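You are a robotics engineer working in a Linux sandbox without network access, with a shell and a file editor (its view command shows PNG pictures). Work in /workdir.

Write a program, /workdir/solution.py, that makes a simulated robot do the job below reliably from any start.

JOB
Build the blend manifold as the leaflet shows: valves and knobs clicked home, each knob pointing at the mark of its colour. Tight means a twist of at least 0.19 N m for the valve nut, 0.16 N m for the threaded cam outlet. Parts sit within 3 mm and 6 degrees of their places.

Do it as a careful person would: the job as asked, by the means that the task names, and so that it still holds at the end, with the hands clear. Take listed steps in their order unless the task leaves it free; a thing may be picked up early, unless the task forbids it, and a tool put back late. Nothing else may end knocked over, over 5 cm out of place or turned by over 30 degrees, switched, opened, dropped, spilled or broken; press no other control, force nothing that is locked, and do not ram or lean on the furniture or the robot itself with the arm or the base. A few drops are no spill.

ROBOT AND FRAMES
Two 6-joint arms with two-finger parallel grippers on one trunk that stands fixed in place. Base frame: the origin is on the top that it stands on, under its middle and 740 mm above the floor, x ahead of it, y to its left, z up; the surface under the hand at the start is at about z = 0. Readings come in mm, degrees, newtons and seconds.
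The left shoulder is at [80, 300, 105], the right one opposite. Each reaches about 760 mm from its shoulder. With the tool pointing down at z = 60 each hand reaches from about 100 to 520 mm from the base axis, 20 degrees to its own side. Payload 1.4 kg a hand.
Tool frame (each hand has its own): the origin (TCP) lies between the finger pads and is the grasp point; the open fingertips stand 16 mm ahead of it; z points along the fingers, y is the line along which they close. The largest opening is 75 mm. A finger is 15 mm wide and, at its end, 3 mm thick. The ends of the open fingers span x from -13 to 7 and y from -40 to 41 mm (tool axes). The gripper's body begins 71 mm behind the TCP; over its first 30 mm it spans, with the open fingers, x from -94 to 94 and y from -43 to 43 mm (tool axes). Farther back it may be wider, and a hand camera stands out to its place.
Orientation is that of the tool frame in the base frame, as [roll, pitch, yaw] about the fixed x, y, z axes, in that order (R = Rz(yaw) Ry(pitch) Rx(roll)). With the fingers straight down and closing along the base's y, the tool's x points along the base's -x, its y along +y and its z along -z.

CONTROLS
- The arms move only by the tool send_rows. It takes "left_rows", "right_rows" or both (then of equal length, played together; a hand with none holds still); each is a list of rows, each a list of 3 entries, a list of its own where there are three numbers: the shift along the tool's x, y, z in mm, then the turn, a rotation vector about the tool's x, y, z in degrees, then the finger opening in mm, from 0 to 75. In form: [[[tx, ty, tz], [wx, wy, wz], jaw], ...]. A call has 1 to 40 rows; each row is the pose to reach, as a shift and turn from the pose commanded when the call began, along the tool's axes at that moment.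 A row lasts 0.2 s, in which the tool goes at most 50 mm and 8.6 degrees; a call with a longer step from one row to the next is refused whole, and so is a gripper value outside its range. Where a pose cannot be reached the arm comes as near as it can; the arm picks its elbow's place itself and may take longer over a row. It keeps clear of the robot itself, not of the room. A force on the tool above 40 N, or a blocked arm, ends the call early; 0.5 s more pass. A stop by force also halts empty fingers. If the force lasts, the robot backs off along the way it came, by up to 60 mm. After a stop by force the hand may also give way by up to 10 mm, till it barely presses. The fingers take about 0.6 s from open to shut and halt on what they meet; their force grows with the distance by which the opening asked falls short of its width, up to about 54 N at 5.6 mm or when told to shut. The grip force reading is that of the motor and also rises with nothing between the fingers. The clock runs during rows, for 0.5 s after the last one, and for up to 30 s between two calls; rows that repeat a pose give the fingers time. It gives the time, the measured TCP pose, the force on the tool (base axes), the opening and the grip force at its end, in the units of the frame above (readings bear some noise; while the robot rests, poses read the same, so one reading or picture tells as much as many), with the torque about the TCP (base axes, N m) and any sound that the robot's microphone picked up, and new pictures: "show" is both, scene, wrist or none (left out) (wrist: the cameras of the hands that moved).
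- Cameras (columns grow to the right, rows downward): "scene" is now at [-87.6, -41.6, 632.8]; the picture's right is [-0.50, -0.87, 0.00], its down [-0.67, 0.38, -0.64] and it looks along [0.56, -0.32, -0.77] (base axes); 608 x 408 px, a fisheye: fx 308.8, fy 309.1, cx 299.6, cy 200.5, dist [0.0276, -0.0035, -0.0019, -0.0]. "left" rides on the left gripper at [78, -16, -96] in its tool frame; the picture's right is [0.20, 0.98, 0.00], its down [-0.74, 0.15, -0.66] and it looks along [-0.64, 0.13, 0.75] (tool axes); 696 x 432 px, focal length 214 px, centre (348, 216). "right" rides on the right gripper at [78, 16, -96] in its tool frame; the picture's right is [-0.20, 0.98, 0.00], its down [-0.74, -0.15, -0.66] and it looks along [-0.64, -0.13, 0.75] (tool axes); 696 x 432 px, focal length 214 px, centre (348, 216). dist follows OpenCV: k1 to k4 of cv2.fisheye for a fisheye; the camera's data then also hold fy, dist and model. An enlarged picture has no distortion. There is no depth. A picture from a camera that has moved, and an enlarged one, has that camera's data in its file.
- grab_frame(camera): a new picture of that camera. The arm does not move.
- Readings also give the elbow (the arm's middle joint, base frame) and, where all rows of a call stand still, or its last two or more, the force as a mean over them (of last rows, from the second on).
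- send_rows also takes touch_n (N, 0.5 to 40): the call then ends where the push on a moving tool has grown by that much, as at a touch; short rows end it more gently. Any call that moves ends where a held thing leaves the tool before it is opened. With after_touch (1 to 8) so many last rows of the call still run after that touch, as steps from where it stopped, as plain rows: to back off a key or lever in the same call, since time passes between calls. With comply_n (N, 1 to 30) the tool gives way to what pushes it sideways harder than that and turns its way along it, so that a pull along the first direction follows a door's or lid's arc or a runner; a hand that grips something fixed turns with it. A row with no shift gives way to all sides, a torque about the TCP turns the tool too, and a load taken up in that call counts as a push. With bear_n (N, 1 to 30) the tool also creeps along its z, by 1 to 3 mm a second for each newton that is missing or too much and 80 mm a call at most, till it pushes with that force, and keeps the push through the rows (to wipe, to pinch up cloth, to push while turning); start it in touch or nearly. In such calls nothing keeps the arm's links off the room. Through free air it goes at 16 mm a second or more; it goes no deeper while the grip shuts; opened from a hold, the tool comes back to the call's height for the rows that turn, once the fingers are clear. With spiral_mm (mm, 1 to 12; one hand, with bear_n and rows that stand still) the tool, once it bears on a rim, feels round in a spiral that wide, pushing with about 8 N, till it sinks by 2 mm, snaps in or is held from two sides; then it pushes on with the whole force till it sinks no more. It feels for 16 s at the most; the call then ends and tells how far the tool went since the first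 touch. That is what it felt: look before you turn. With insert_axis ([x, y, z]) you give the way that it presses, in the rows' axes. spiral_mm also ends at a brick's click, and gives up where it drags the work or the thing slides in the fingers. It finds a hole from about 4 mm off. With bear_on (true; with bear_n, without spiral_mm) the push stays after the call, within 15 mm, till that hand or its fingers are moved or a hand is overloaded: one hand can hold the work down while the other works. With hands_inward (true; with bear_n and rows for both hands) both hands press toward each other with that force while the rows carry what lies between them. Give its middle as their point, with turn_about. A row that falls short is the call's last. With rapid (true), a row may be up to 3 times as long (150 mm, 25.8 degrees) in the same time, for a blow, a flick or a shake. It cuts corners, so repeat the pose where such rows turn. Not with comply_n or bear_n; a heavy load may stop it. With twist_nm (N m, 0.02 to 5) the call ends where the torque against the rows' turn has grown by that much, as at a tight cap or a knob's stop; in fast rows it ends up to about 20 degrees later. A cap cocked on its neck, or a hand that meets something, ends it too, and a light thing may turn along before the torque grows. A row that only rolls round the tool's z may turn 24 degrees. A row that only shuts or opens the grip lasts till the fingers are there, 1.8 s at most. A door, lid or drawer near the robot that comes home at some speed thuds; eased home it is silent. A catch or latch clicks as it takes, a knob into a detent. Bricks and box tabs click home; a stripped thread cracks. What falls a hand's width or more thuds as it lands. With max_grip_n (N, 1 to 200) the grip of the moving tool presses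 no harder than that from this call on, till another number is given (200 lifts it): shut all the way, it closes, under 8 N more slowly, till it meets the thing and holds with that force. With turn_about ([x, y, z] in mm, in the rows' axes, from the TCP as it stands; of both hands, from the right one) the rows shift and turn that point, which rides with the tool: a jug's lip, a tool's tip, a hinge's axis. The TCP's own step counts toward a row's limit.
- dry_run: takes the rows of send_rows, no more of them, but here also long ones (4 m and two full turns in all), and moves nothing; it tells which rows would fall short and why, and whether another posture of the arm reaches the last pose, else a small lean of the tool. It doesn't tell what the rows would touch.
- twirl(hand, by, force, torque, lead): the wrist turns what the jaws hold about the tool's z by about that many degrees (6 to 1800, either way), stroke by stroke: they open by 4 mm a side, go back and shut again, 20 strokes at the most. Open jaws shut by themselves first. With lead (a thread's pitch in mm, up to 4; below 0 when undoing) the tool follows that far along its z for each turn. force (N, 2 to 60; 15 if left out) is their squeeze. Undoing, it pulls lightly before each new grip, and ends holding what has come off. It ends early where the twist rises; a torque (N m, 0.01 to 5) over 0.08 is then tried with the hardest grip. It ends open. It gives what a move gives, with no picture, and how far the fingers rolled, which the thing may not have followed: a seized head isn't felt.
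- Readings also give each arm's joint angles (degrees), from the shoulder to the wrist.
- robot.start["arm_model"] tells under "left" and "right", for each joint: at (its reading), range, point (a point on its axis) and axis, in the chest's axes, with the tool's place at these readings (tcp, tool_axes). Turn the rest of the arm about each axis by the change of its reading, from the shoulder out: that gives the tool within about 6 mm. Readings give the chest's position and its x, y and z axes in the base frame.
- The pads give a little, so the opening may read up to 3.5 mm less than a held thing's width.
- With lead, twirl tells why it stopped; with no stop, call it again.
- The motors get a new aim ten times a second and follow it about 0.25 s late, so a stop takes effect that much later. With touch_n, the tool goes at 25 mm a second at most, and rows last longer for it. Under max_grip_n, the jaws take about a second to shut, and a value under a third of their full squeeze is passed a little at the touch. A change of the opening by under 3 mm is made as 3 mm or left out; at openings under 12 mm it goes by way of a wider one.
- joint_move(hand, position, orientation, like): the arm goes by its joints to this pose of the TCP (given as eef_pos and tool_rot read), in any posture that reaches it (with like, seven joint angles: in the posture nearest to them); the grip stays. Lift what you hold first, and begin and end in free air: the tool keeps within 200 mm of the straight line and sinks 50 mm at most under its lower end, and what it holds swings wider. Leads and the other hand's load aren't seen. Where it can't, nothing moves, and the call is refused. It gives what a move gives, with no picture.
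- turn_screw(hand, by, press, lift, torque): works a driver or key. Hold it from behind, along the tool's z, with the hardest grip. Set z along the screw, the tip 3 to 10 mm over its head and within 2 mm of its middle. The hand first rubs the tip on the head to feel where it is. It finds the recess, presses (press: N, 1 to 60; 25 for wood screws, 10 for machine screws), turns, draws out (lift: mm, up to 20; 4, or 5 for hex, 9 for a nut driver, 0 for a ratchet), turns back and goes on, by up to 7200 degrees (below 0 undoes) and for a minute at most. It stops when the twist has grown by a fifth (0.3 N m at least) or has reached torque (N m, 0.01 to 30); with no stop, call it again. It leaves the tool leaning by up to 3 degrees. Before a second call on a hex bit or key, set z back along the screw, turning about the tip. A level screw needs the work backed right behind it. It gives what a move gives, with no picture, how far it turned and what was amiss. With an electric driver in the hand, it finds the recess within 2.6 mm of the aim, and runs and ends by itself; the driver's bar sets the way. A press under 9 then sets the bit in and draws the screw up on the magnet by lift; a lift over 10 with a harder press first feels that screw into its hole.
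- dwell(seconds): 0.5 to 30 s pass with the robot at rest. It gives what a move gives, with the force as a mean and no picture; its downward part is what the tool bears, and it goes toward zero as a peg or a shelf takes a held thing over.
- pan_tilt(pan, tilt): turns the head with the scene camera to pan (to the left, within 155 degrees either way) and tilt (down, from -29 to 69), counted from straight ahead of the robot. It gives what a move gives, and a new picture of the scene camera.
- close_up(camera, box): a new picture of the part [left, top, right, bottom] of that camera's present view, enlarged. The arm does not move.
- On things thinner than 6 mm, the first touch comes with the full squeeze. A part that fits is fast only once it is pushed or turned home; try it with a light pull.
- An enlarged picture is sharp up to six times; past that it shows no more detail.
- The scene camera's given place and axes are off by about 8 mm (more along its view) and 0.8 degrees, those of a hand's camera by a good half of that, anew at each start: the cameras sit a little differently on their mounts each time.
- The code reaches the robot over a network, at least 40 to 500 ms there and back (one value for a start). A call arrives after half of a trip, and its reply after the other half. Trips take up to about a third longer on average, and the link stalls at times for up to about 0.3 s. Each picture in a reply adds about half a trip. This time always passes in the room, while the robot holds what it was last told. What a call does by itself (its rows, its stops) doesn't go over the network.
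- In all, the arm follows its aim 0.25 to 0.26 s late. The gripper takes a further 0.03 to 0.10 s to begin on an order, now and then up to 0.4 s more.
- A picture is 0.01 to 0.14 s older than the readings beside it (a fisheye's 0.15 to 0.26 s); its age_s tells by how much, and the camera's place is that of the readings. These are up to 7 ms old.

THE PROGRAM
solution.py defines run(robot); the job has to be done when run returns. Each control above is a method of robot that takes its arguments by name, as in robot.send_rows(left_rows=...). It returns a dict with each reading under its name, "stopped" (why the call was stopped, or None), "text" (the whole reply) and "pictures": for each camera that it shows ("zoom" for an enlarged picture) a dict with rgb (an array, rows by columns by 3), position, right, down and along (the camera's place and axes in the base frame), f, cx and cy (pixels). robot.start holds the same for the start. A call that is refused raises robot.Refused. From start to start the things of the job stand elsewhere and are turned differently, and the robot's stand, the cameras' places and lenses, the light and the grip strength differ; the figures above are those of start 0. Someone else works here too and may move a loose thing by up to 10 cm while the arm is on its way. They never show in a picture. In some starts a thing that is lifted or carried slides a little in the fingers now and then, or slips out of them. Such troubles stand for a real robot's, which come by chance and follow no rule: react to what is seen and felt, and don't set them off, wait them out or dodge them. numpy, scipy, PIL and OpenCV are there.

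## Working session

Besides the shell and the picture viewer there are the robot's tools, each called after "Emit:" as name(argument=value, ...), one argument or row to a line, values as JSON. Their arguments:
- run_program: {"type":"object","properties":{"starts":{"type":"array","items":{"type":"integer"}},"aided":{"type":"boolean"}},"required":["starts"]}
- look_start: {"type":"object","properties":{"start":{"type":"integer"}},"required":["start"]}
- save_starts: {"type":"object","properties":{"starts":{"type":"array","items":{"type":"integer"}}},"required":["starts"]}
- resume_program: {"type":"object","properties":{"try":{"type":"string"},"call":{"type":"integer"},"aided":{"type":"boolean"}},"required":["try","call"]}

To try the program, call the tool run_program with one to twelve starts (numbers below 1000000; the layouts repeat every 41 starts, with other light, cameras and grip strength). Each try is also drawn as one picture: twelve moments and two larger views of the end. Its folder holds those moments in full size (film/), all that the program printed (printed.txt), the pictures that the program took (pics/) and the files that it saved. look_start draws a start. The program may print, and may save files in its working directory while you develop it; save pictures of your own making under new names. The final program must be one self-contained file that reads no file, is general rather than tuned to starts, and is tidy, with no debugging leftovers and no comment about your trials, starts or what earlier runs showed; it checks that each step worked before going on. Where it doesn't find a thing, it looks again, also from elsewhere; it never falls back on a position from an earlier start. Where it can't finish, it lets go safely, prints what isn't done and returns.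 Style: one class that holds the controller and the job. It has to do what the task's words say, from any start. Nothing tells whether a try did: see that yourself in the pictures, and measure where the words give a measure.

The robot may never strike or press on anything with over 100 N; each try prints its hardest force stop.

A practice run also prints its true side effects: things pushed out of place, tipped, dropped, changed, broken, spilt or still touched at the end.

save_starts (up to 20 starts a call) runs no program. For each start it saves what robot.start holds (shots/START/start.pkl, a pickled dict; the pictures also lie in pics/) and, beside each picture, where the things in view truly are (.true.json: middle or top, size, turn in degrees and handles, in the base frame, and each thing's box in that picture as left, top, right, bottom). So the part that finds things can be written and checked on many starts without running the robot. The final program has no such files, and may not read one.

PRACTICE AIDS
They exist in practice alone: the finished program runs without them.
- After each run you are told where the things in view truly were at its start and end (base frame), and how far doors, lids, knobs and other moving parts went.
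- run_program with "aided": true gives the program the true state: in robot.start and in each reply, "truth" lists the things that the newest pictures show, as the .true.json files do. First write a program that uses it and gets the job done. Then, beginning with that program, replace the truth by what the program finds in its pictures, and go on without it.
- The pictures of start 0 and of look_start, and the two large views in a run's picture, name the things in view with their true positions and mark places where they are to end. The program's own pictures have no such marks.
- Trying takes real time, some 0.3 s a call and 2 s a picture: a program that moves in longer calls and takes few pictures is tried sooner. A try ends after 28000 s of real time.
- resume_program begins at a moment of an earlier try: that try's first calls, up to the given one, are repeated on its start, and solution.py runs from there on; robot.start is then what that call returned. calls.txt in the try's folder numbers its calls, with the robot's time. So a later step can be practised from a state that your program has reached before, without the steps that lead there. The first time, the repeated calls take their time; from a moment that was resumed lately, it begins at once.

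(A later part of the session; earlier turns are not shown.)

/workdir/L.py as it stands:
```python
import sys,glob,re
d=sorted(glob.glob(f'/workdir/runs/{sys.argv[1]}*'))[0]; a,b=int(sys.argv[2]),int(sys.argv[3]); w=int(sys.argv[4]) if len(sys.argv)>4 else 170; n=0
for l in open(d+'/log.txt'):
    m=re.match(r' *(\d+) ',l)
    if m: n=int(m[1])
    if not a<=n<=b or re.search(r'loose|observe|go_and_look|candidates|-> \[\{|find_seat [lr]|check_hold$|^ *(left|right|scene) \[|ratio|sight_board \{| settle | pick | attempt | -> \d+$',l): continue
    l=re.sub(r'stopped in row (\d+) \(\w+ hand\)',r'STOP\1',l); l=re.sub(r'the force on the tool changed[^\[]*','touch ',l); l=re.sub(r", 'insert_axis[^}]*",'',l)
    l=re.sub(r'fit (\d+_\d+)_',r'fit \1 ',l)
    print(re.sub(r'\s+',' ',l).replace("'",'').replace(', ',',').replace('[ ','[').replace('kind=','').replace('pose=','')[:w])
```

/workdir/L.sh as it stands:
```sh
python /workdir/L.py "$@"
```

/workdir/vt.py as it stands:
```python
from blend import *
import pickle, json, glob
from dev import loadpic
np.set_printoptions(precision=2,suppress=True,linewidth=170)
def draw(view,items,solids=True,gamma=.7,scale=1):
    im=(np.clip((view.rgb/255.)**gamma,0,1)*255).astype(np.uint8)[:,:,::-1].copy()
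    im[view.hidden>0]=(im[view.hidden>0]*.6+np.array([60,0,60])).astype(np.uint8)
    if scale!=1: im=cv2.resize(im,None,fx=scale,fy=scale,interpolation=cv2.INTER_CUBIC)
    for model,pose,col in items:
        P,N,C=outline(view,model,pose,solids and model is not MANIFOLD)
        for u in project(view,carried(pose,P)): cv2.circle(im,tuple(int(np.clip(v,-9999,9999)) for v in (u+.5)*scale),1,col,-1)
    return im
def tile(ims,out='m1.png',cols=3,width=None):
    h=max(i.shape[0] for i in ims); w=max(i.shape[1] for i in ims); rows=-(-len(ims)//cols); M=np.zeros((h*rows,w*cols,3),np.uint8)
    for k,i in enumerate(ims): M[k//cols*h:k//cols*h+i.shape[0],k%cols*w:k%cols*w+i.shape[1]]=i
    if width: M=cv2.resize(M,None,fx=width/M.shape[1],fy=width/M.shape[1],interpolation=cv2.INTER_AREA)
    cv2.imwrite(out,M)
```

```bash
cd /workdir && cat p1.py p3.py
```

```text
"""Builds the blend manifold: check balls, valves, nuts, knobs and the outlet.

Lengths are in mm, angles in degrees, poses are 4 x 4 matrices in the base frame.
Things are found by fitting their shapes to pictures. The arms are calibrated on the manifold and the board.
"""
from contextlib import suppress
from functools import lru_cache
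from types import SimpleNamespace as Record

import cv2
import numpy as np
from scipy.optimize import approx_fprime
from scipy.spatial import ConvexHull
from scipy.spatial.transform import Rotation

# ---------------------------------------------------------------- geometry

UP = np.array([0.0, 0.0, 1.0])


def frame(place=(0, 0, 0), turn=(0, 0, 0)):
    """The pose with this origin and rotation vector."""
    pose = np.eye(4)
    pose[:3, :3] = cv2.Rodrigues(np.radians(np.array(turn, float)))[0]
    pose[:3, 3] = place
    return pose


def turned(axis, angles):
    """Turns about the axis "x", "y" or "z", for one angle or a stack of them."""
    first, second = {"x": (1, 2), "y": (2, 0), "z": (0, 1)}[axis]
    poses = np.tile(np.eye(4), np.shape(angles) + (1, 1))
    poses[..., first, first] = poses[..., second, second] = np.cos(np.radians(angles))
    poses[..., second, first] = np.sin(np.radians(angles))
    poses[..., first, second] = -poses[..., second, first]
    return poses


def inverse(pose):
    return np.linalg.inv(pose)


def offset(pose):
    """Origin and rotation vector of a pose, as six numbers."""
    return np.concatenate([pose[..., :3, 3], Rotation.from_matrix(pose[..., :3, :3]).as_rotvec(degrees=True)], -1)


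def carried(pose, points):
    """Points of the pose's own frame, given in the frame that it stands in."""
    origin = pose[..., :3, 3] if np.ndim(points) == 1 else pose[..., None, :3, 3]
    return np.asarray(points, float) @ np.swapaxes(pose[..., :3, :3], -1, -2) + origin


def shifted(pose, shift):
    result = pose.copy()
    result[..., :3, 3] += shift
    return result


def nudged(pose, step):
    """The pose after a shift and a turn about its own origin, both along the base axes."""
    result = frame(turn=step[3:]) @ pose
    result[:3, 3] = pose[:3, 3] + step[:3]
    return result


def posed(place, heading=0, tilt=0):
    """Pose of a thing whose z leans by tilt toward heading."""
    return frame(place) @ turned("z", heading) @ turned("y", tilt)


def tilt_of(pose):
    return np.degrees(np.arccos(np.clip(pose[..., 2, 2], -1, 1)))


def heading_of(vector):
    return np.degrees(np.arctan2(vector[1], vector[0]))


def wrapped(angle):
    return (angle + 180) % 360 - 180


def distance(a, b):
    return float(np.linalg.norm(np.asarray(a) - b))


# ---------------------------------------------------------------- shapes

def circle(radius, z, centre=(0, 0), count=32):
    angle = np.arange(count) * 2 * np.pi / count
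    return np.c_[centre[0] + radius * np.cos(angle), centre[1] + radius * np.sin(angle), np.full(count, float(z))]


def piece(colour, points):
    """The convex hull of these points, in one colour."""
    return Record(colour=colour, points=np.array(points, float))


def lathe(colour, *profile, centre=(0, 0), count=32):
    """A convex solid of revolution from (radius, z) pairs."""
    return piece(colour, np.vstack([circle(radius, z, centre, count) for radius, z in profile]))


def prism(colour, corners, zs):
    return piece(colour, [(x, y, z) for x, y in corners for z in zs])


def block(colour, xs, ys, zs):
    return prism(colour, [(x, y) for x in xs for y in ys], zs)


def shape(solids, prints=()):
    """Solids, and prints: flat pieces that lie on their tops or undersides."""
    return Record(solids=list(solids), prints=list(prints), points=np.vstack([solid.points for solid in solids]))


def skin(solids, spacing):
    """Points spread over the edges of these solids."""
    points = []
    for solid in solids:
        for triangle in solid.points[ConvexHull(solid.points).simplices]:
            for start, end in zip(triangle, np.roll(triangle, 1, 0)):
                points.append(np.linspace(start, end, int(distance(start, end) / spacing) + 2))
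    points = np.vstack(points)
    return points[np.unique(np.round(points / spacing), axis=0, return_index=True)[1]]


def knob_shape(colour):
    return shape([lathe(colour, (16, -9.5), (16, 7.8), (14.5, 9.5)),
                  prism(colour, [(24.7, 0), (11.6, 7.4), (11.6, -7.4)], (-9.5, 9.5))],
                 [block("any", (2, 21), (-1.3, 1.3), (9.8,)), lathe("any", (4.2, -9.5))])


COLOURS = ("blue", "yellow", "green")
LATITUDES = np.radians(np.arange(-84, 85, 12))
PARTS = {
    "ball": shape([lathe("white", *zip(8 * np.cos(LATITUDES), 8 * np.sin(LATITUDES)))]),
    "valve": shape([lathe("white", (8.7, -22.5), (9.9, -21.3), (9.9, -8.5)),
                    lathe("white", (14, -8.5), (14, -4.7)),
                    lathe("white", (8.7, -4.7), (8.7, 9.5), (7.7, 10.5)),
                    lathe("brass", (3.9, 10.5), (3.9, 21.5), (3, 22.5))],
                   [lathe("brass", (3.9, 21.5))]),
    "nut": shape([lathe("black", (21.1, -9), (21.1, 8), (20.3, 9))], [lathe("any", (9.6, 9)), lathe("any", (15.5, -9))]),
    "outlet": shape([lathe("black", (8.3, -25), (9.8, -23.6), (9.8, -12.6)),
                     lathe("black", (15.2, -12.6), (15.2, -2)),
                     lathe("black", (11.8, -2), (11.8, 6.3)),
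                     lathe("black", (9.5, 6.3), (9.5, 16.2)),
                     lathe("black", (11.8, 16.2), (11.8, 22.8), (10.5, 25))],
                    [lathe("any", (7, 25)), lathe("any", (7, -25))]),
    **{colour: knob_shape(colour) for colour in COLOURS},
}

# How a part can rest on a level top: the tilt of its axis and the height of its middle.
RESTS = {"ball": ((0, 8),), "valve": ((90, 14), (0, 22.5), (110, 11.5), (72, 16)), "outlet": ((96, 14), (0, 25)),
         "nut": ((0, 9),), **{colour: ((0, 9.5),) for colour in COLOURS}}
STAGING_RESTS = {"valve": ((0, 22.5), (72, 16))}
TUMBLED = {"nut": ((90, 21), (180, 9)), "outlet": ((180, 25),), **{colour: ((90, 16), (180, 9.5)) for colour in COLOURS}}
KINDS_OF_COLOUR = {"white": ("ball", "valve"), "black": ("nut", "outlet"), **{colour: (colour,) for colour in COLOURS}}

# The manifold's frame lies on the table; x points away from the marks, y toward the blue bore.
PLATE_TOP, BLOCK_TOP, BOSS_TOP = 10.0, 46.0, 61.5
BORES = (112.5, 37.5, -37.5)
OUTLET_HOLE = -110.2
MANIFOLD = shape(
    [block("white", (-56, 56), (-168, 178), (0, PLATE_TOP)), block("grey", (-45.1, 45.1), (-142.9, 152.3), (PLATE_TOP, BLOCK_TOP))]
    + [lathe("grey", (15.5, BLOCK_TOP), (15.5, BOSS_TOP), centre=(0, y)) for y in BORES]
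    + [block("black", (45, 78), (y - 7, y + 7), (18, 34)) for y in BORES],
    [block("grey", (-45.1, 45.1), (-142.9, 152.3), (BLOCK_TOP,))]
    + [prism(colour, [(-24.5, y), (-42.9, y + 15.4), (-42.9, y - 15.4)], (BLOCK_TOP,))
       for colour, y in zip(COLOURS, BORES)]
    + [lathe("hole", (10.37, BOSS_TOP - 1.7), centre=(0, y)) for y in BORES]
    + [lathe("hole", (10.26, BLOCK_TOP), centre=(0, OUTLET_HOLE))])
# Where each part goes, in the leaflet's order: its kind and its place along the manifold.
STEPS = ([(kind, y) for kind in ("ball", "valve", "nut") for y in BORES]
         + list(zip(COLOURS, BORES)) + [("outlet", OUTLET_HOLE)])
# Heights of a part's middle on the manifold: clear of all, just over the rim, set on its seat, and home.
HEIGHTS = {kind: Record(look=clear + 25, clear=clear, near=near, set_on=set_on, home=home, low=set_on if kind == "ball" else home)
           for kind, (clear, near, set_on, home) in {
               "ball": (78, 78, 69.5, 34), "valve": (91, 91, 81.5, 70), "nut": (108, 81, 66, 60),
               "outlet": (78, 78, 64, 59), **dict.fromkeys(COLOURS, (109, 108, 90, 90))}.items()}
CLICKING, THREADED = ("valve", *COLOURS), ("nut", "outlet")
PITCH, THREAD, OVERRUN = 2.0, 1080, 500

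BOARD_TOP = 8.8
SOCKETS = [((x, pitch * n), outer, inner, top)
           for x, pitch, outer, inner, top in ((28.2, 56, 13.7, 10.6, 17), (-29.9, 48, 8.7, 5.4, 14.2)) for n in (-1, 0, 1)]
BOARD = shape([block("grey", (-52, 52), (-78, 78), (0, BOARD_TOP))]
              + [lathe("grey", (outer, BOARD_TOP), (outer, top), centre=centre) for centre, outer, _, top in SOCKETS],
              [block("grey", (-51.6, 51.6), (-77.5, 77.5), (BOARD_TOP,))]
              + [lathe("any", (radius, top), centre=centre) for centre, *radii, top in SOCKETS for radius in radii])
ANCHORS = {"manifold": MANIFOLD, "board": BOARD}
# The leaflet's frame lies under the middle of its front edge; x points to its back.
LEAFLET_SIDE = ((0, 4), (150, 263), (158, 263), (193, 0), (0, 0))
LEAFLET = shape([piece("white", [(x, y, z) for x, z in LEAFLET_SIDE for y in (-210, 210)])],
                [block("wood", (-45, 0), (-230, 230), (0,))])
LEAFLET_FACE = shape([piece("white", LEAFLET.points[:4])])
WALL = block("wall", (400, 700), (-1500, 1500), (0, 800))

# ---------------------------------------------------------------- the robot

SIDES = {"left": -1, "right": 1}
SHOULDERS = {"left": (60, 300, 105), "right": (60, -300, 105)}
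JOINT_RANGE = np.array([[-148, 173], [-88, 118], [2, 175], [-88, 88], [20, 160], [-118, 118]], float)
LINKS = np.array([[0, 0, 0], [20, 0, 0], [0, 0, 264], [-60, 0, 245], [0, 0, 73.9], [0, 0, 0], [44.1, 0, 166.3]])
LINK_MASS = (1.3, 1.0, 0.45, 0.4, 0.55)
SAG = np.array([0, 0.045, 0.04, 0.37, 0.15, 0])
PLAY = np.array([0, 0, 0, 0.11, 0.18, 0])
TUCKED = np.array([0, -10, 95, 80, 90, 0.0])
PARKED = np.array([-140, 35, 45, 80, 90, 0.0])
DOWNWARD = np.diag([-1.0, 1, -1, 1])

# A finger's sections in the tool frame: z, the x of its slanted side, and its thickness.
FINGER = ((16, -5.5, 2), (0, -18, 4.5), (-22, -38, 10), (-39, -59, 17), (-52, -90, 24), (-69, -94, 24))
PALM = [block("black", (-94, 7), (-43, 43), (-88, -69)), block("black", (-92, -70), (-15, 15), (-108, -88)),
        lathe("black", (30, -145), (30, -88), centre=(-44, 0), count=8)]
LINK_SOLIDS = (
    [lathe("black", (40, -105), (44, -40), (44, 30), count=8)],
    [block("white", (-33, 33), (-36, 36), (-33, 297))],
    [block("black", (-92, 36), (-42, 42), (-36, 70)), block("white", (-92, -28), (-32, 32), (70, 275))],
    [block("black", (-45, 45), (-35, 35), (-30, 105))],
    [block("black", (-60, 45), (-33, 33), (-33, 33))])
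STAND = [lathe("black", (54, 0), (54, 46)), lathe("black", (36, 46), (36, 100)),
         piece("black", np.vstack([circle(25, 100, (-15, 0)), circle(25, 480, (-135, 0))])),
         *(block("black", (22, 98), (y - 101, y + 101), (0, 5)) for y in (-300, 300))]


def fingers(jaw):
    return [piece("black", [(x, side * (jaw / 2 + y), z) for z, slant, thickness in sections
                            for x in (slant, 6.5) for y in (0, thickness)])
            for sections in zip(FINGER, FINGER[1:]) for side in (-1, 1)]


def camera_solids(side):
    middle = 16 * side
    return [piece("black", [(x, middle + y, z) for x, z in ((80, -127), (100, -108), (85, -91), (64, -108))
                            for y in (-17, 17)]),
            block("black", (-17, 80), (-8, 8) + np.array(middle / 2), (-131, -112))]


@lru_cache(maxsize=None)
def hand_points(side, jaw):
    """Points on the gripper in the tool frame, and the room that each of them should keep."""
    points = np.vstack([skin(fingers(jaw)[:2], 5), skin(fingers(jaw)[2:], 14), skin(PALM + camera_solids(side), 22)])
    return points, np.clip((16 - points[:, 2]) / 10, 0, 9)


FOREARM_POINTS = {2: skin([block("white", (-92, -28), (-32, 32), (150, 275))], 45),
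                  3: skin(LINK_SOLIDS[3], 45), 4: skin(LINK_SOLIDS[4], 45)}
PART_POINTS = {kind: skin(model.solids, 8) for kind, model in PARTS.items()}


def link_frames(hand, joints):
    """Poses of the six links and of the tool, for one set of joint angles or a stack of them."""
    angles = np.moveaxis(np.asarray(joints, float), -1, 0)
    side = hand.side
    turns = (turned("z", side * angles[0]), *turned("y", angles[1:4]),
             turned("x", side * (angles[4] - 90)), turned("z", side * angles[5]), np.eye(4))
    pose, frames = hand.base, []
    for link, turn in zip(LINKS, turns):
        pose = pose @ shifted(turn, link)
        frames.append(pose)
    return frames


def tool_pose(hand, joints):
    return link_frames(hand, joints)[-1]


def joints_for(hand, poses):
    """Joint angles for one tool pose or a stack of them; NaN where the arm is too short."""
    poses = inverse(hand.base) @ poses
    side, axes = hand.side, poses[..., :3, :3]
    wrist = poses[..., :3, 3] - axes @ LINKS[6]
    swing = np.arctan2(wrist[..., 1], wrist[..., 0])
    cos, sin = np.cos(swing)[..., None], np.sin(swing)[..., None]
    ahead = cos * axes[..., 0, :] + sin * axes[..., 1, :]
    across = cos * axes[..., 1, :] - sin * axes[..., 0, :]
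    pitch = np.arctan2(ahead[..., 2], axes[..., 2, 2]) % (2 * np.pi)
    x = np.hypot(wrist[..., 0], wrist[..., 1]) - LINKS[1, 0] - LINKS[4, 2] * np.sin(pitch)
    z = wrist[..., 2] - LINKS[4, 2] * np.cos(pitch)
    upper, fore = LINKS[2, 2], np.linalg.norm(LINKS[3])
    with np.errstate(invalid="ignore"):
        bend = np.arccos((x * x + z * z - upper ** 2 - fore ** 2) / (2 * upper * fore))
    shoulder = np.arctan2(x, z) - np.arctan2(fore * np.sin(bend), upper + fore * np.cos(bend))
    elbow = bend + np.arctan2(-LINKS[3, 0], LINKS[3, 2])
    return np.degrees(np.stack([side * swing, shoulder, elbow, pitch - shoulder - elbow,
                                np.pi / 2 - side * np.arcsin(np.clip(across[..., 2], -1, 1)),
                                side * np.arctan2(across[..., 0], across[..., 1])], -1))


def joint_room(joints):
    """Degrees left to the nearest joint stop; a nearly straight elbow counts as one."""
    room = np.minimum(joints - JOINT_RANGE[:, 0], JOINT_RANGE[:, 1] - joints).min(-1)
    return np.nan_to_num(np.minimum(room, (joints[..., 2] - 22) / 2), nan=-99)


def weight_torque(hand, joints):
    """Torque of the arm's own weight about each joint, in N m."""
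    frames = link_frames(hand, np.nan_to_num(joints))
    origins = [pose[..., :3, 3] for pose in frames]
    forward = frames[5][..., :3, 2]
    centres = [(origins[n] + origins[n + 1]) / 2 for n in (1, 2, 3)] + [origins[4] + n * forward for n in (20, 75)]
    torque = np.zeros(np.shape(joints))
    for joint in range(1, 5):
        axis = frames[joint][..., :3, 1] if joint < 4 else hand.side * frames[joint][..., :3, 0]
        lever = sum(mass * (centre - origins[joint]) for mass, centre in zip(LINK_MASS[joint - 1:], centres[joint - 1:]))
        torque[..., joint] = 9.81e-3 * np.cross(axis, -lever)[..., 2]
    return torque


def joint_path(hand, stations, pace=(38, 7.5)):
    """Joint angles that lead through the stations; the tool goes and turns by no more than pace in a step."""
    path = []
    for start, end in zip(stations, stations[1:]):
        poses = tool_pose(hand, np.linspace(start, end, 9))
        steps = np.linalg.norm(offset(inverse(poses[:-1]) @ poses[1:]).reshape(-1, 2, 3), axis=2)
        path.append(np.linspace(start, end, int(8 * (steps / pace).max()) + 2)[1:])
    return np.vstack(path)


def slide_match(view, hidden, model, poses, grain, reach):
    """Slides the model, in each of these poses, over the picture and gives the best place.

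    All poses share one place; grain is the step and reach the range, in mm. The gain is the area that
    looks as it should, less the area that does not.
    """
    place = poses[0][:3, 3]
    sight = carried(inverse(view.camera), place)
    axis = np.cross(UP, sight) + 1e-9
    turn = frame(turn=axis / np.linalg.norm(axis) * np.degrees(np.arctan2(np.linalg.norm(axis), sight[2])))
    local = Record(camera=view.camera @ turn, f=np.linalg.norm(sight) / grain, middle=np.zeros(2))
    half = int(min(abs(project(local, carried(np.array(poses), model.points))).max() + 3, 150))
    slack = int(reach / grain)
    local.middle += half
    columns, rows = np.meshgrid(*[np.arange(-half - slack, half + slack + 1)] * 2)
    grid = pixels_of(view, carried(turn, np.dstack([columns, rows, np.full(rows.shape, local.f)]))).astype(np.float32)
    shown = cv2.remap((~hidden).astype(np.float32), grid, None, cv2.INTER_NEAREST)
    colours = sorted({item.colour for item in model.solids + model.prints} - {"any"})
    gains = [(cv2.remap(view.maps[colour], grid, None, cv2.INTER_LINEAR) - 0.45) * shown for colour in colours]
    best = Record(gain=-np.inf)
    for pose in poses:
        labels = np.zeros((2 * half + 1,) * 2, np.uint8)
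        solids = sorted(model.solids, key=lambda solid: -distance(carried(pose, solid.points.mean(0)), view.camera[:3, 3]))
        for item in solids + facing_prints(view, model, pose):
            label = colours.index(item.colour) + 1 if item.colour in colours else 0
            fill_hull(labels, project(local, carried(pose, item.points)), label)
        scores = sum(cv2.matchTemplate(gain, (labels == number + 1).astype(np.float32), cv2.TM_CCORR)
                     for number, gain in enumerate(gains))
        row, column = np.unravel_index(np.argmax(scores), scores.shape)
        if scores[row, column] * grain ** 2 > best.gain:
            moved = on_plane(local, local.middle + (column - slack, row - slack), place[2])
            seen = shown[row:row + len(labels), column:column + len(labels)][labels > 0].sum()
            best = Record(gain=scores[row, column] * grain ** 2, pose=shifted(pose, moved - place),
                          likeness=0.45 + scores[row, column] / (seen + 1), seen=seen / (labels > 0).sum())
    return best


def largest_blob(view, mask, height):
    """The largest patch of a mask: its pixels, where it lies at this height, and its area in square mm."""
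    mask = cv2.morphologyEx(np.uint8(mask), cv2.MORPH_OPEN, np.ones((3, 3)))
    count, labels, stats, centres = cv2.connectedComponentsWithStats(mask)
    if count < 2:
        return None, None, 0
    places = on_plane(view, centres[1:], height)
    local = carried(inverse(view.camera), places)
    areas = stats[1:, 4] * (local[:, 2] / view.f) ** 2 * local[:, 2] / np.linalg.norm(local, axis=1)
    largest = np.argmax(areas)
    return labels == largest + 1, places[largest], areas[largest]


def find_grey(view, hidden, model, height):
    """Pose of the manifold or the board: the best match around the large grey patches."""
    grey = (view.maps["grey"] > 0.6) & (view.maps["white"] < 0.5) & ~hidden
    best = Record(gain=0, pose=None)
    for _ in range(3):
        blob, place, area = largest_blob(view, grey, height)
        if area < 2500:
            break
        grey &= ~blob
        match = slide_match(view, hidden, model, posed((*place[:2], 0), np.arange(0, 360, 5)), 3, 75)
        if match.likeness > 0.65 and match.gain > best.gain:
            best = match
    return best.pose


def ball_on_plate(view, manifold, least):
    """A ball on the manifold's plate, or None. The two are alike in colour, so it goes by how round an edge is."""
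    x, y = np.mgrid[-59:60:1.2, -171:182:1.2]
    is_beside = (abs(x) > 50) | (y < -147) | (y > 157)
    centres = carried(manifold, np.c_[x[is_beside], y[is_beside], np.full(is_beside.sum(), PLATE_TOP + 8)])
    sights = centres - view.camera[:3, 3]
    sideways = np.cross(sights, view.camera[:3, 1])
    axes = np.stack([sideways, np.cross(sights, sideways)], 1)
    rays = circle(1, 0, count=40)[:, :2] @ (axes / np.linalg.norm(axes, axis=2, keepdims=True))
    core, inner, outer = (project(view, centres[:, None] + radius * rays).astype(np.float32) for radius in (3.5, 7, 9))
    inside, outside = (cv2.remap(np.log(view.rgb + 4), ring, None, cv2.INTER_LINEAR) for ring in (inner, outer))
    across = abs(inside - outside).max(2)
    along = abs(np.roll(inside + outside, 1, 1) - np.roll(inside + outside, -1, 1)).max(2) / 2
    merits = (across / np.hypot(across, 1.5 * along + 0.02) * visible(outer, view.hidden)).mean(1)
    merits *= cv2.remap(view.maps["white"], core, None, cv2.INTER_LINEAR).mean(1) > 0.35
    return Record(kind="ball", pose=frame(centres[np.argmax(merits)]), seen=1) if merits.max() > least else None


def resting_poses(kind, place, tilt):
    return posed(place, np.arange(0, 360, 15) if tilt % 180 or kind in COLOURS else [0], tilt)


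def at_rest(kind, pose):
    """The same pose without a round part's spin, and exactly level if it stands on an end."""
    tilt = 0 if kind == "ball" else tilt_of(pose)
    if 20 < tilt < 160:
        return pose if kind in COLOURS else posed(pose[:3, 3], heading_of(pose[:3, 2]), tilt)
    tilt = 0 if tilt < 90 else 180
    return posed(pose[:3, 3], heading_of(pose[:3, 0]) + tilt if kind in COLOURS else 0, tilt)


def match_part(view, hidden, kinds, pixel, level, closely):
    """The part, of one of these kinds, that best explains the picture near a pixel; None if none does.

    The level is the height of what it rests on. A close look also tries poses that only a fall leads to.
    """
    matches = []
    for kind in kinds:
        for rest in RESTS[kind] + (TUMBLED.get(kind, ()) if closely else ()):
            poses = resting_poses(kind, on_plane(view, pixel, level + rest[1]), rest[0])
            matches.append(slide_match(view, hidden, PARTS[kind], poses, 1.25, 16 if closely else 24))
            matches[-1].kind, matches[-1].is_usual = kind, rest in RESTS[kind]
    most, parts = max(match.gain for match in matches), []
    for match in matches:
        rival = max(other.gain for other in matches if other.kind == match.kind)
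        if match.gain >= max(0.75 * rival, 25) and match.likeness > 0.62 and match.seen > 0.4:
            model, free = PARTS[match.kind], level > 0 or 20 < tilt_of(match.pose) < 160
            spread = (4, 4, 5 if level > 0 else 1.2, *(2 * [8 if free else 0.5]), 12)
            fit = fit_edges(view, hidden, model, match.pose, spread)
            halo = silhouette(view, model.solids, fit.pose, 7) & ~silhouette(view, model.solids, fit.pose, 2) & ~hidden
            if fit.support > 0.45 and view.maps[model.solids[0].colour][halo].sum() <= 0.35 * halo.sum():
                parts.append(Record(kind=match.kind, pose=at_rest(match.kind, fit.pose), seen=match.seen,
                                    merit=fit.support + 0.5 * match.gain / most + 0.12 * match.is_usual))
    return max(parts, key=lambda part: part.merit, default=None)


def find_parts(view, hidden, level_at):
    """The loose parts in a picture; level_at gives the height of the top that shows at a pixel."""
    parts = []
    for colour, kinds in KINDS_OF_COLOUR.items():
        mask = view.maps[colour] > 0.55
        for _ in range(14):
            blob, place, area = largest_blob(view, mask & ~hidden, 12)
            if area < (70 if colour == "white" else 200):
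                break
            pixel, part = project(view, place), None
            for closely in (False, True):
                if part is None and area < 5000:
                    part = match_part(view, hidden, kinds, pixel, level_at(view, pixel), closely)
            if part is None:
                mask = mask & ~blob
            else:
                parts.append(part)
                hidden = hidden | silhouette(view, PARTS[part.kind].solids, part.pose, 1.5)
    return parts
```

```bash
cd /workdir && sh L.sh 045_start10 770 900 170 | grep -v " fit \|  \. " | head -70; sed -n 54,64p runs/045_start10/log.txt | cut -c1-200
```

```text
 770 . r 20 [214.3 -471.4 199.1] t15 r0 F [-0.9,1.4,-2.1] Tz 0.01 w 49.9 
 771 . r 16 [415.5 -56.6 109.1] t20 r15 F [-3.8,-1.7,-1.7] Tz -0.03 w 49.9 
 773 is_ball_on_plate {outlet [379.7 -36.1 14. ] t96 h-59} 
 773 -> False 
 773 -> {outlet [377.5 -35.1 12.6] t96 h-59} 
 773 plan {outlet [377.5 -35.1 12.6] t96 h-59} -110.20 
 773 plan {outlet [377.5 -35.1 12.6] t96 h-59} -110.20 True 
 773 drag {outlet [377.5 -35.1 12.6] t96 h-59} 
 774 . r 12 [372.8 -32.6 78.2] t1 r94 F [4.5,2.4,0.5] Tz 0.02 w 8.1 
 775 . r 4 [373.3 -31.5 55.4] t0 r94 F [0.0,-0.7,0.8] Tz 0.05 w 8.1 
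 776 . r 11 {touch_n: 7} [371.6 -29.8 45.6] t1 r94 F [-2.2,-2.9,-0.3] Tz 0.03 w 7.8 STOP10: touch 
 777 . r 6 {touch_n: 12} [370.6 -27.6 45.3] t1 r94 F [-2.8,-1.5,0.0] Tz -0.03 w 8.1 STOP5: touch 
 778 . r 17 {bear_n: 4} [413.5 -41.9 38.1] t2 r90 F [-2.6,-1.6,-0.8] Tz -0.03 w 7.8 
 779 . r 4 [414.1 -42.1 70.4] t2 r90 F [-1.3,-0.5,-1.3] Tz -0.02 w 8.1 
 779 plan {outlet [419.8 -50.5 12.6] t96 h-59} -110.20 
 779 -> {hand=right hold=[-8.8 -0. 14.2] t110 h-0 stage=[170. 10. 14.] t96 h-135 cost=12.66} 
 779 inspect {outlet [419.8 -50.5 12.6] t96 h-59} right 
 780 . r 8 [412.6 -57.4 112.3] t16 r42 F [-2.1,-0.5,-0.6] Tz -0.01 w 8.1 
 782 is_ball_on_plate {outlet [419.8 -50.5 12.6] t96 h-59} 
 782 -> False 
 782 plan {outlet [397.9 -32.6 13.2] t96 h-70} -110.20 
 782 -> {hand=right hold=[-7.6 -0. 17.4] t130 h-0 stage=None cost=7.34} 
 782 inspect {outlet [397.9 -32.6 13.2] t96 h-70} right 
 783 . r 3 [384.2 -73.8 121.3] t21 r51 F [1.8,1.0,0.9] Tz 0.02 w 8.1 
 785 is_ball_on_plate {outlet [397.9 -32.6 13.2] t96 h-70} 
 785 -> False 
 785 -> {outlet [397.6 -31.6 12.6] t96 h-69} 
 785 plan {outlet [397.6 -31.6 12.6] t96 h-69} -110.20 
 785 -> {hand=right hold=[-7.6 -0. 17.4] t130 h-0 stage=None cost=7.45} 
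 786 . r 22 [403.3 -47.7 53.5] t46 r-85 F [-0.2,-0.7,1.3] Tz -0.01 w 33.1 
 786 last_look {outlet [397.6 -31.6 12.6] t96 h-69} right [] 
 787 is_ball_on_plate {outlet [397.6 -31.6 12.6] t96 h-69} 
 787 -> False 
 787 -> [-1.2 0.3 1.1] 
 788 . r 3 [402.1 -48.8 37.8] t46 r-85 F [-0.1,-0.3,1.9] Tz 0.01 w 33.1 
 789 . r 10 {touch_n: 7} [402.3 -48.8 20.1] t46 r-85 F [1.1,-0.7,0.5] Tz 0.0 w 33.1 
 790 . r 3 {max_grip_n: 200} [402.4 -48.2 20.4] t46 r-85 F [-1.6,-0.6,0.4] Tz -0.01 w 22.9 
 791 . r 4 [402.5 -48.1 52.4] t46 r-85 F [0.7,-0.2,-1.7] Tz -0.03 w 22.9 
 792 insert -110.20 
 793 . r 24 [301.7 -201.4 134.4] t48 r44 F [2.5,-1.8,1.1] Tz 0.0 w 22.6 
 794 . r 7 [295.9 -221.9 121.5] t49 r80 F [2.0,-0.7,-0.2] Tz 0.02 w 22.6 
 794 lower_onto_seat -110.20 1.80 
 797 . r 4 [294. -225.3 96. ] t53 r76 F [0.1,0.5,0.7] Tz -0.01 w 22.6 
 798 . r 2 [293.9 -224.9 94.8] t53 r76 F [-0.6,-0.1,1.9] Tz -0.01 w 22.6 
 799 . r 2 [295. -224.5 94.4] t53 r76 F [-0.3,0.2,-0.1] Tz 0.02 w 22.6 
 800 . r 2 [293.6 -223.5 93.8] t53 r76 F [-0.2,0.1,-1.2] Tz 0.02 w 22.6 
 801 . r 2 [295.2 -223.9 94.7] t53 r76 F [0.0,-1.0,0.2] Tz 0.02 w 22.6 
 802 . r 2 [295.2 -223.9 94.7] t53 r76 F [1.2,0.0,-0.9] Tz 0.01 w 22.6 
 803 . r 10 {touch_n: 7} [294.5 -223.2 87.5] t54 r76 F [0.2,-0.6,-0.8] Tz 0.01 w 22.6 STOP8: touch 
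 804 . r 6 {touch_n: 12} [294.7 -222.9 87.6] t55 r76 F [0.4,-0.7,-1.3] Tz 0.0 w 22.6 STOP5: touch 
 805 . r 2 [296.3 -224.1 93.9] t53 r77 F [0.0,-1.1,-1.4] Tz 0.01 w 22.6 
 806 . r 10 {touch_n: 7} [296.4 -224.2 88.2] t54 r77 F [0.2,0.1,-0.9] Tz -0.02 w 22.6 STOP8: touch 
 807 . r 7 {touch_n: 12} [297.9 -222.4 86.5] t55 r76 F [-1.5,-2.2,5.6] Tz 0.0 w 22.6 
 808 . r 2 [298. -222.3 86.8] t55 r76 F [-1.5,-0.7,4.3] Tz -0.04 w 22.6 
 809 . r 2 [298.2 -222.4 87.3] t55 r76 F [0.0,-2.7,3.1] Tz 0.03 w 22.6 
 810 . r 2 [291.4 -225. 87.9] t51 r76 F [0.6,-1.2,-1.3] Tz 0.0 w 22.6 
 811 . r 2 [291.9 -225.1 92.5] t51 r76 F [0.1,-0.4,-2.2] Tz -0.01 w 22.6 
 812 . r 2 [292.3 -223.3 94.2] t51 r77 F [0.0,0.1,-1.3] Tz 0.01 w 22.6 
 813 . r 2 [292.8 -224.4 94.4] t51 r77 F [-1.0,0.2,-0.1] Tz -0.03 w 22.6 
 814 . r 10 {touch_n: 7} [292.8 -224. 87.8] t52 r76 F [1.7,-1.3,-1.4] Tz 0.01 w 22.6 STOP7: touch 
 815 . r 7 {touch_n: 12} [293.1 -223.9 87.2] t53 r75 F [-0.7,-0.9,0.0] Tz -0.01 w 22.6 STOP6: touch 
 816 . r 2 [295.1 -222. 93.8] t52 r77 F [-0.5,-0.8,-1.0] Tz 0.01 w 22.6 
 817 . r 2 [295.7 -222.6 94.7] t52 r77 F [0.0,0.8,-0.3] Tz -0.01 w 22.6 
 818 . r 10 {touch_n: 7} [296. -222.4 88. ] t53 r76 F [-1.3,-0.8,-0.4] Tz -0.02 w 22.6 STOP8: touch 
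 819 . r 7 {touch_n: 12} [296.1 -222.5 88.3] t53 r76 F [-1.1,-0.2,-0.4] Tz 0.0 w 22.6 STOP5: touch 
 820 . r 2 [293.3 -225.5 94.4] t52 r76 F [1.3,1.0,-2.4] Tz -0.01 w 22.6 
 821 . r 10 {touch_n: 7} [292.9 -226. 86.9] t53 r75 F [-0.9,1.4,-1.3] Tz -0.01 w 22.6 STOP8: touch 
 822 . r 6 {touch_n: 12} [293.4 -225.2 87.2] t53 r75 F [-2.5,1.7,0.1] Tz -0.04 w 22.6 STOP5: touch 
 823 . r 2 [293.5 -224.3 93.7] t52 r76 F [0.0,-0.6,-0.5] Tz 0.02 w 22.6 
 824 . r 2 [292.9 -222.3 94.1] t52 r76 F [0.0,-1.8,-1.7] Tz 0.01 w 22.6 
 773      drag {kind=outlet pose=[377.5 -35.1  12.6] t96 h-59}
 774        . r 12  [372.8 -32.6  78.2] t1 r94 F [4.5, 2.4, 0.5] Tz 0.02 w 8.1  
 774        settle right [373.4 -31.1  54.4] t180 h120
 775          . r 4  [373.3 -31.5  55.4] t0 r94 F [0.0, -0.7, 0.8] Tz 0.05 w 8.1  
 776        . r 11 {'touch_n': 7} [371.6 -29.8  45.6] t1 r94 F [-2.2, -2.9, -0.3] Tz 0.03 w 7.8 stopped in row 10 (right hand): the force on the tool changed by as mu 
 777        . r 6 {'touch_n': 12} [370.6 -27.6  45.3] t1 r94 F [-2.8, -1.5, 0.0] Tz -0.03 w 8.1 stopped in row 5 (right hand): the force on the tool changed by as muc 
 778        . r 17 {'bear_n': 4} [413.5 -41.9  38.1] t2 r90 F [-2.6, -1.6, -0.8] Tz -0.03 w 7.8  
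 779        . r 4  [414.1 -42.1  70.4] t2 r90 F [-1.3, -0.5, -1.3] Tz -0.02 w 8.1  
 779      plan {kind=outlet pose=[419.8 -50.5  12.6] t96 h-59} -110.20
 779       -> {hand=right hold=[-8.8 -0.  14.2] t110 h-0 stage=[170.  10.  14.] t96 h-135 cost=12.66}
 779      inspect {kind=outlet pose=[419.8 -50.5  12.6] t96 h-59} right
```

```bash
cd /workdir && grep -n "fit \|check_hold\|find_seat" runs/045_start10/log.txt | sed -n 1,200p | awk '$2>=790 && $2<=872' | cut -c1-200; ls runs/045_start10/fits | awk -F_ '$1>=790 && $1<=872'; cat show.py
```

```text
101: 791        check_hold
102: 792          fit 0792_21_outlet check_hold s0.91 n 58 [ -8.2   0.1 -17.6] t1 h180 d [ 0.5  0.1 -0.3] [ 0.1 -0.8 -0. ]
107: 794          check_hold
108: 795            fit 0795_22_outlet check_hold s0.51 n 34 [ -9.3   0.  -17.7] t4 h-180 d [-1.4 -0.1  0. ] [ 0.   3.8 -0. ]
109: 795          find_seat right -110.20
110: 796            fit 0796_23_man find_seat s0.79 n 72 [ 298.3 -103.7   -0.4] t0 h-1 d [-0.7 -0.5 -0.4] [ 0.   0.  -0.1]
159: 833          check_hold
160: 834            fit 0834_24_outlet check_hold s0.58 n 43 [-12.2  -0.2 -17.2] t2 h-180 d [-1.7 -0.2 -0.1] [-0.   1.7 -0. ]
161: 834          find_seat right -110.20
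162: 835            fit 0835_25_man find_seat s0.79 n 70 [ 297.4 -102.7   -1. ] t0 h-0 d [-1.6  0.5 -1. ] [-0.   0.   0.1]
215: 872        check_hold
0792_21_outlet.jpg
0795_22_outlet.jpg
0796_23_man.jpg
0834_24_outlet.jpg
0835_25_man.jpg
import sys,glob,cv2
from vt import tile
d=sorted(glob.glob(f'runs/{sys.argv[1]}*'))[0]; cols=int(sys.argv[2]); F=[]
for p in sys.argv[3:]: F+=sorted(glob.glob(f'{d}/fits/{p}*'),key=lambda f:[int(x) for x in f.split('/')[-1].split('_')[:2]]) or sorted(glob.glob(f'{d}/pics/{p}*.png'))
print([f.split('/')[-1] for f in F])
tile([(lambda i:cv2.resize(i,(int(i.shape[1]*432/i.shape[0]),432)))(cv2.imread(f)) for f in F],cols=cols,width=min(2000,cols*600))
```

```bash
cd /workdir && python show.py 045_start10 3 0792 0795 0796 0834 0835 0873
```

```text
['0792_21_outlet.jpg', '0795_22_outlet.jpg', '0796_23_man.jpg', '0834_24_outlet.jpg', '0835_25_man.jpg', '0873_26_outlet.jpg']
```

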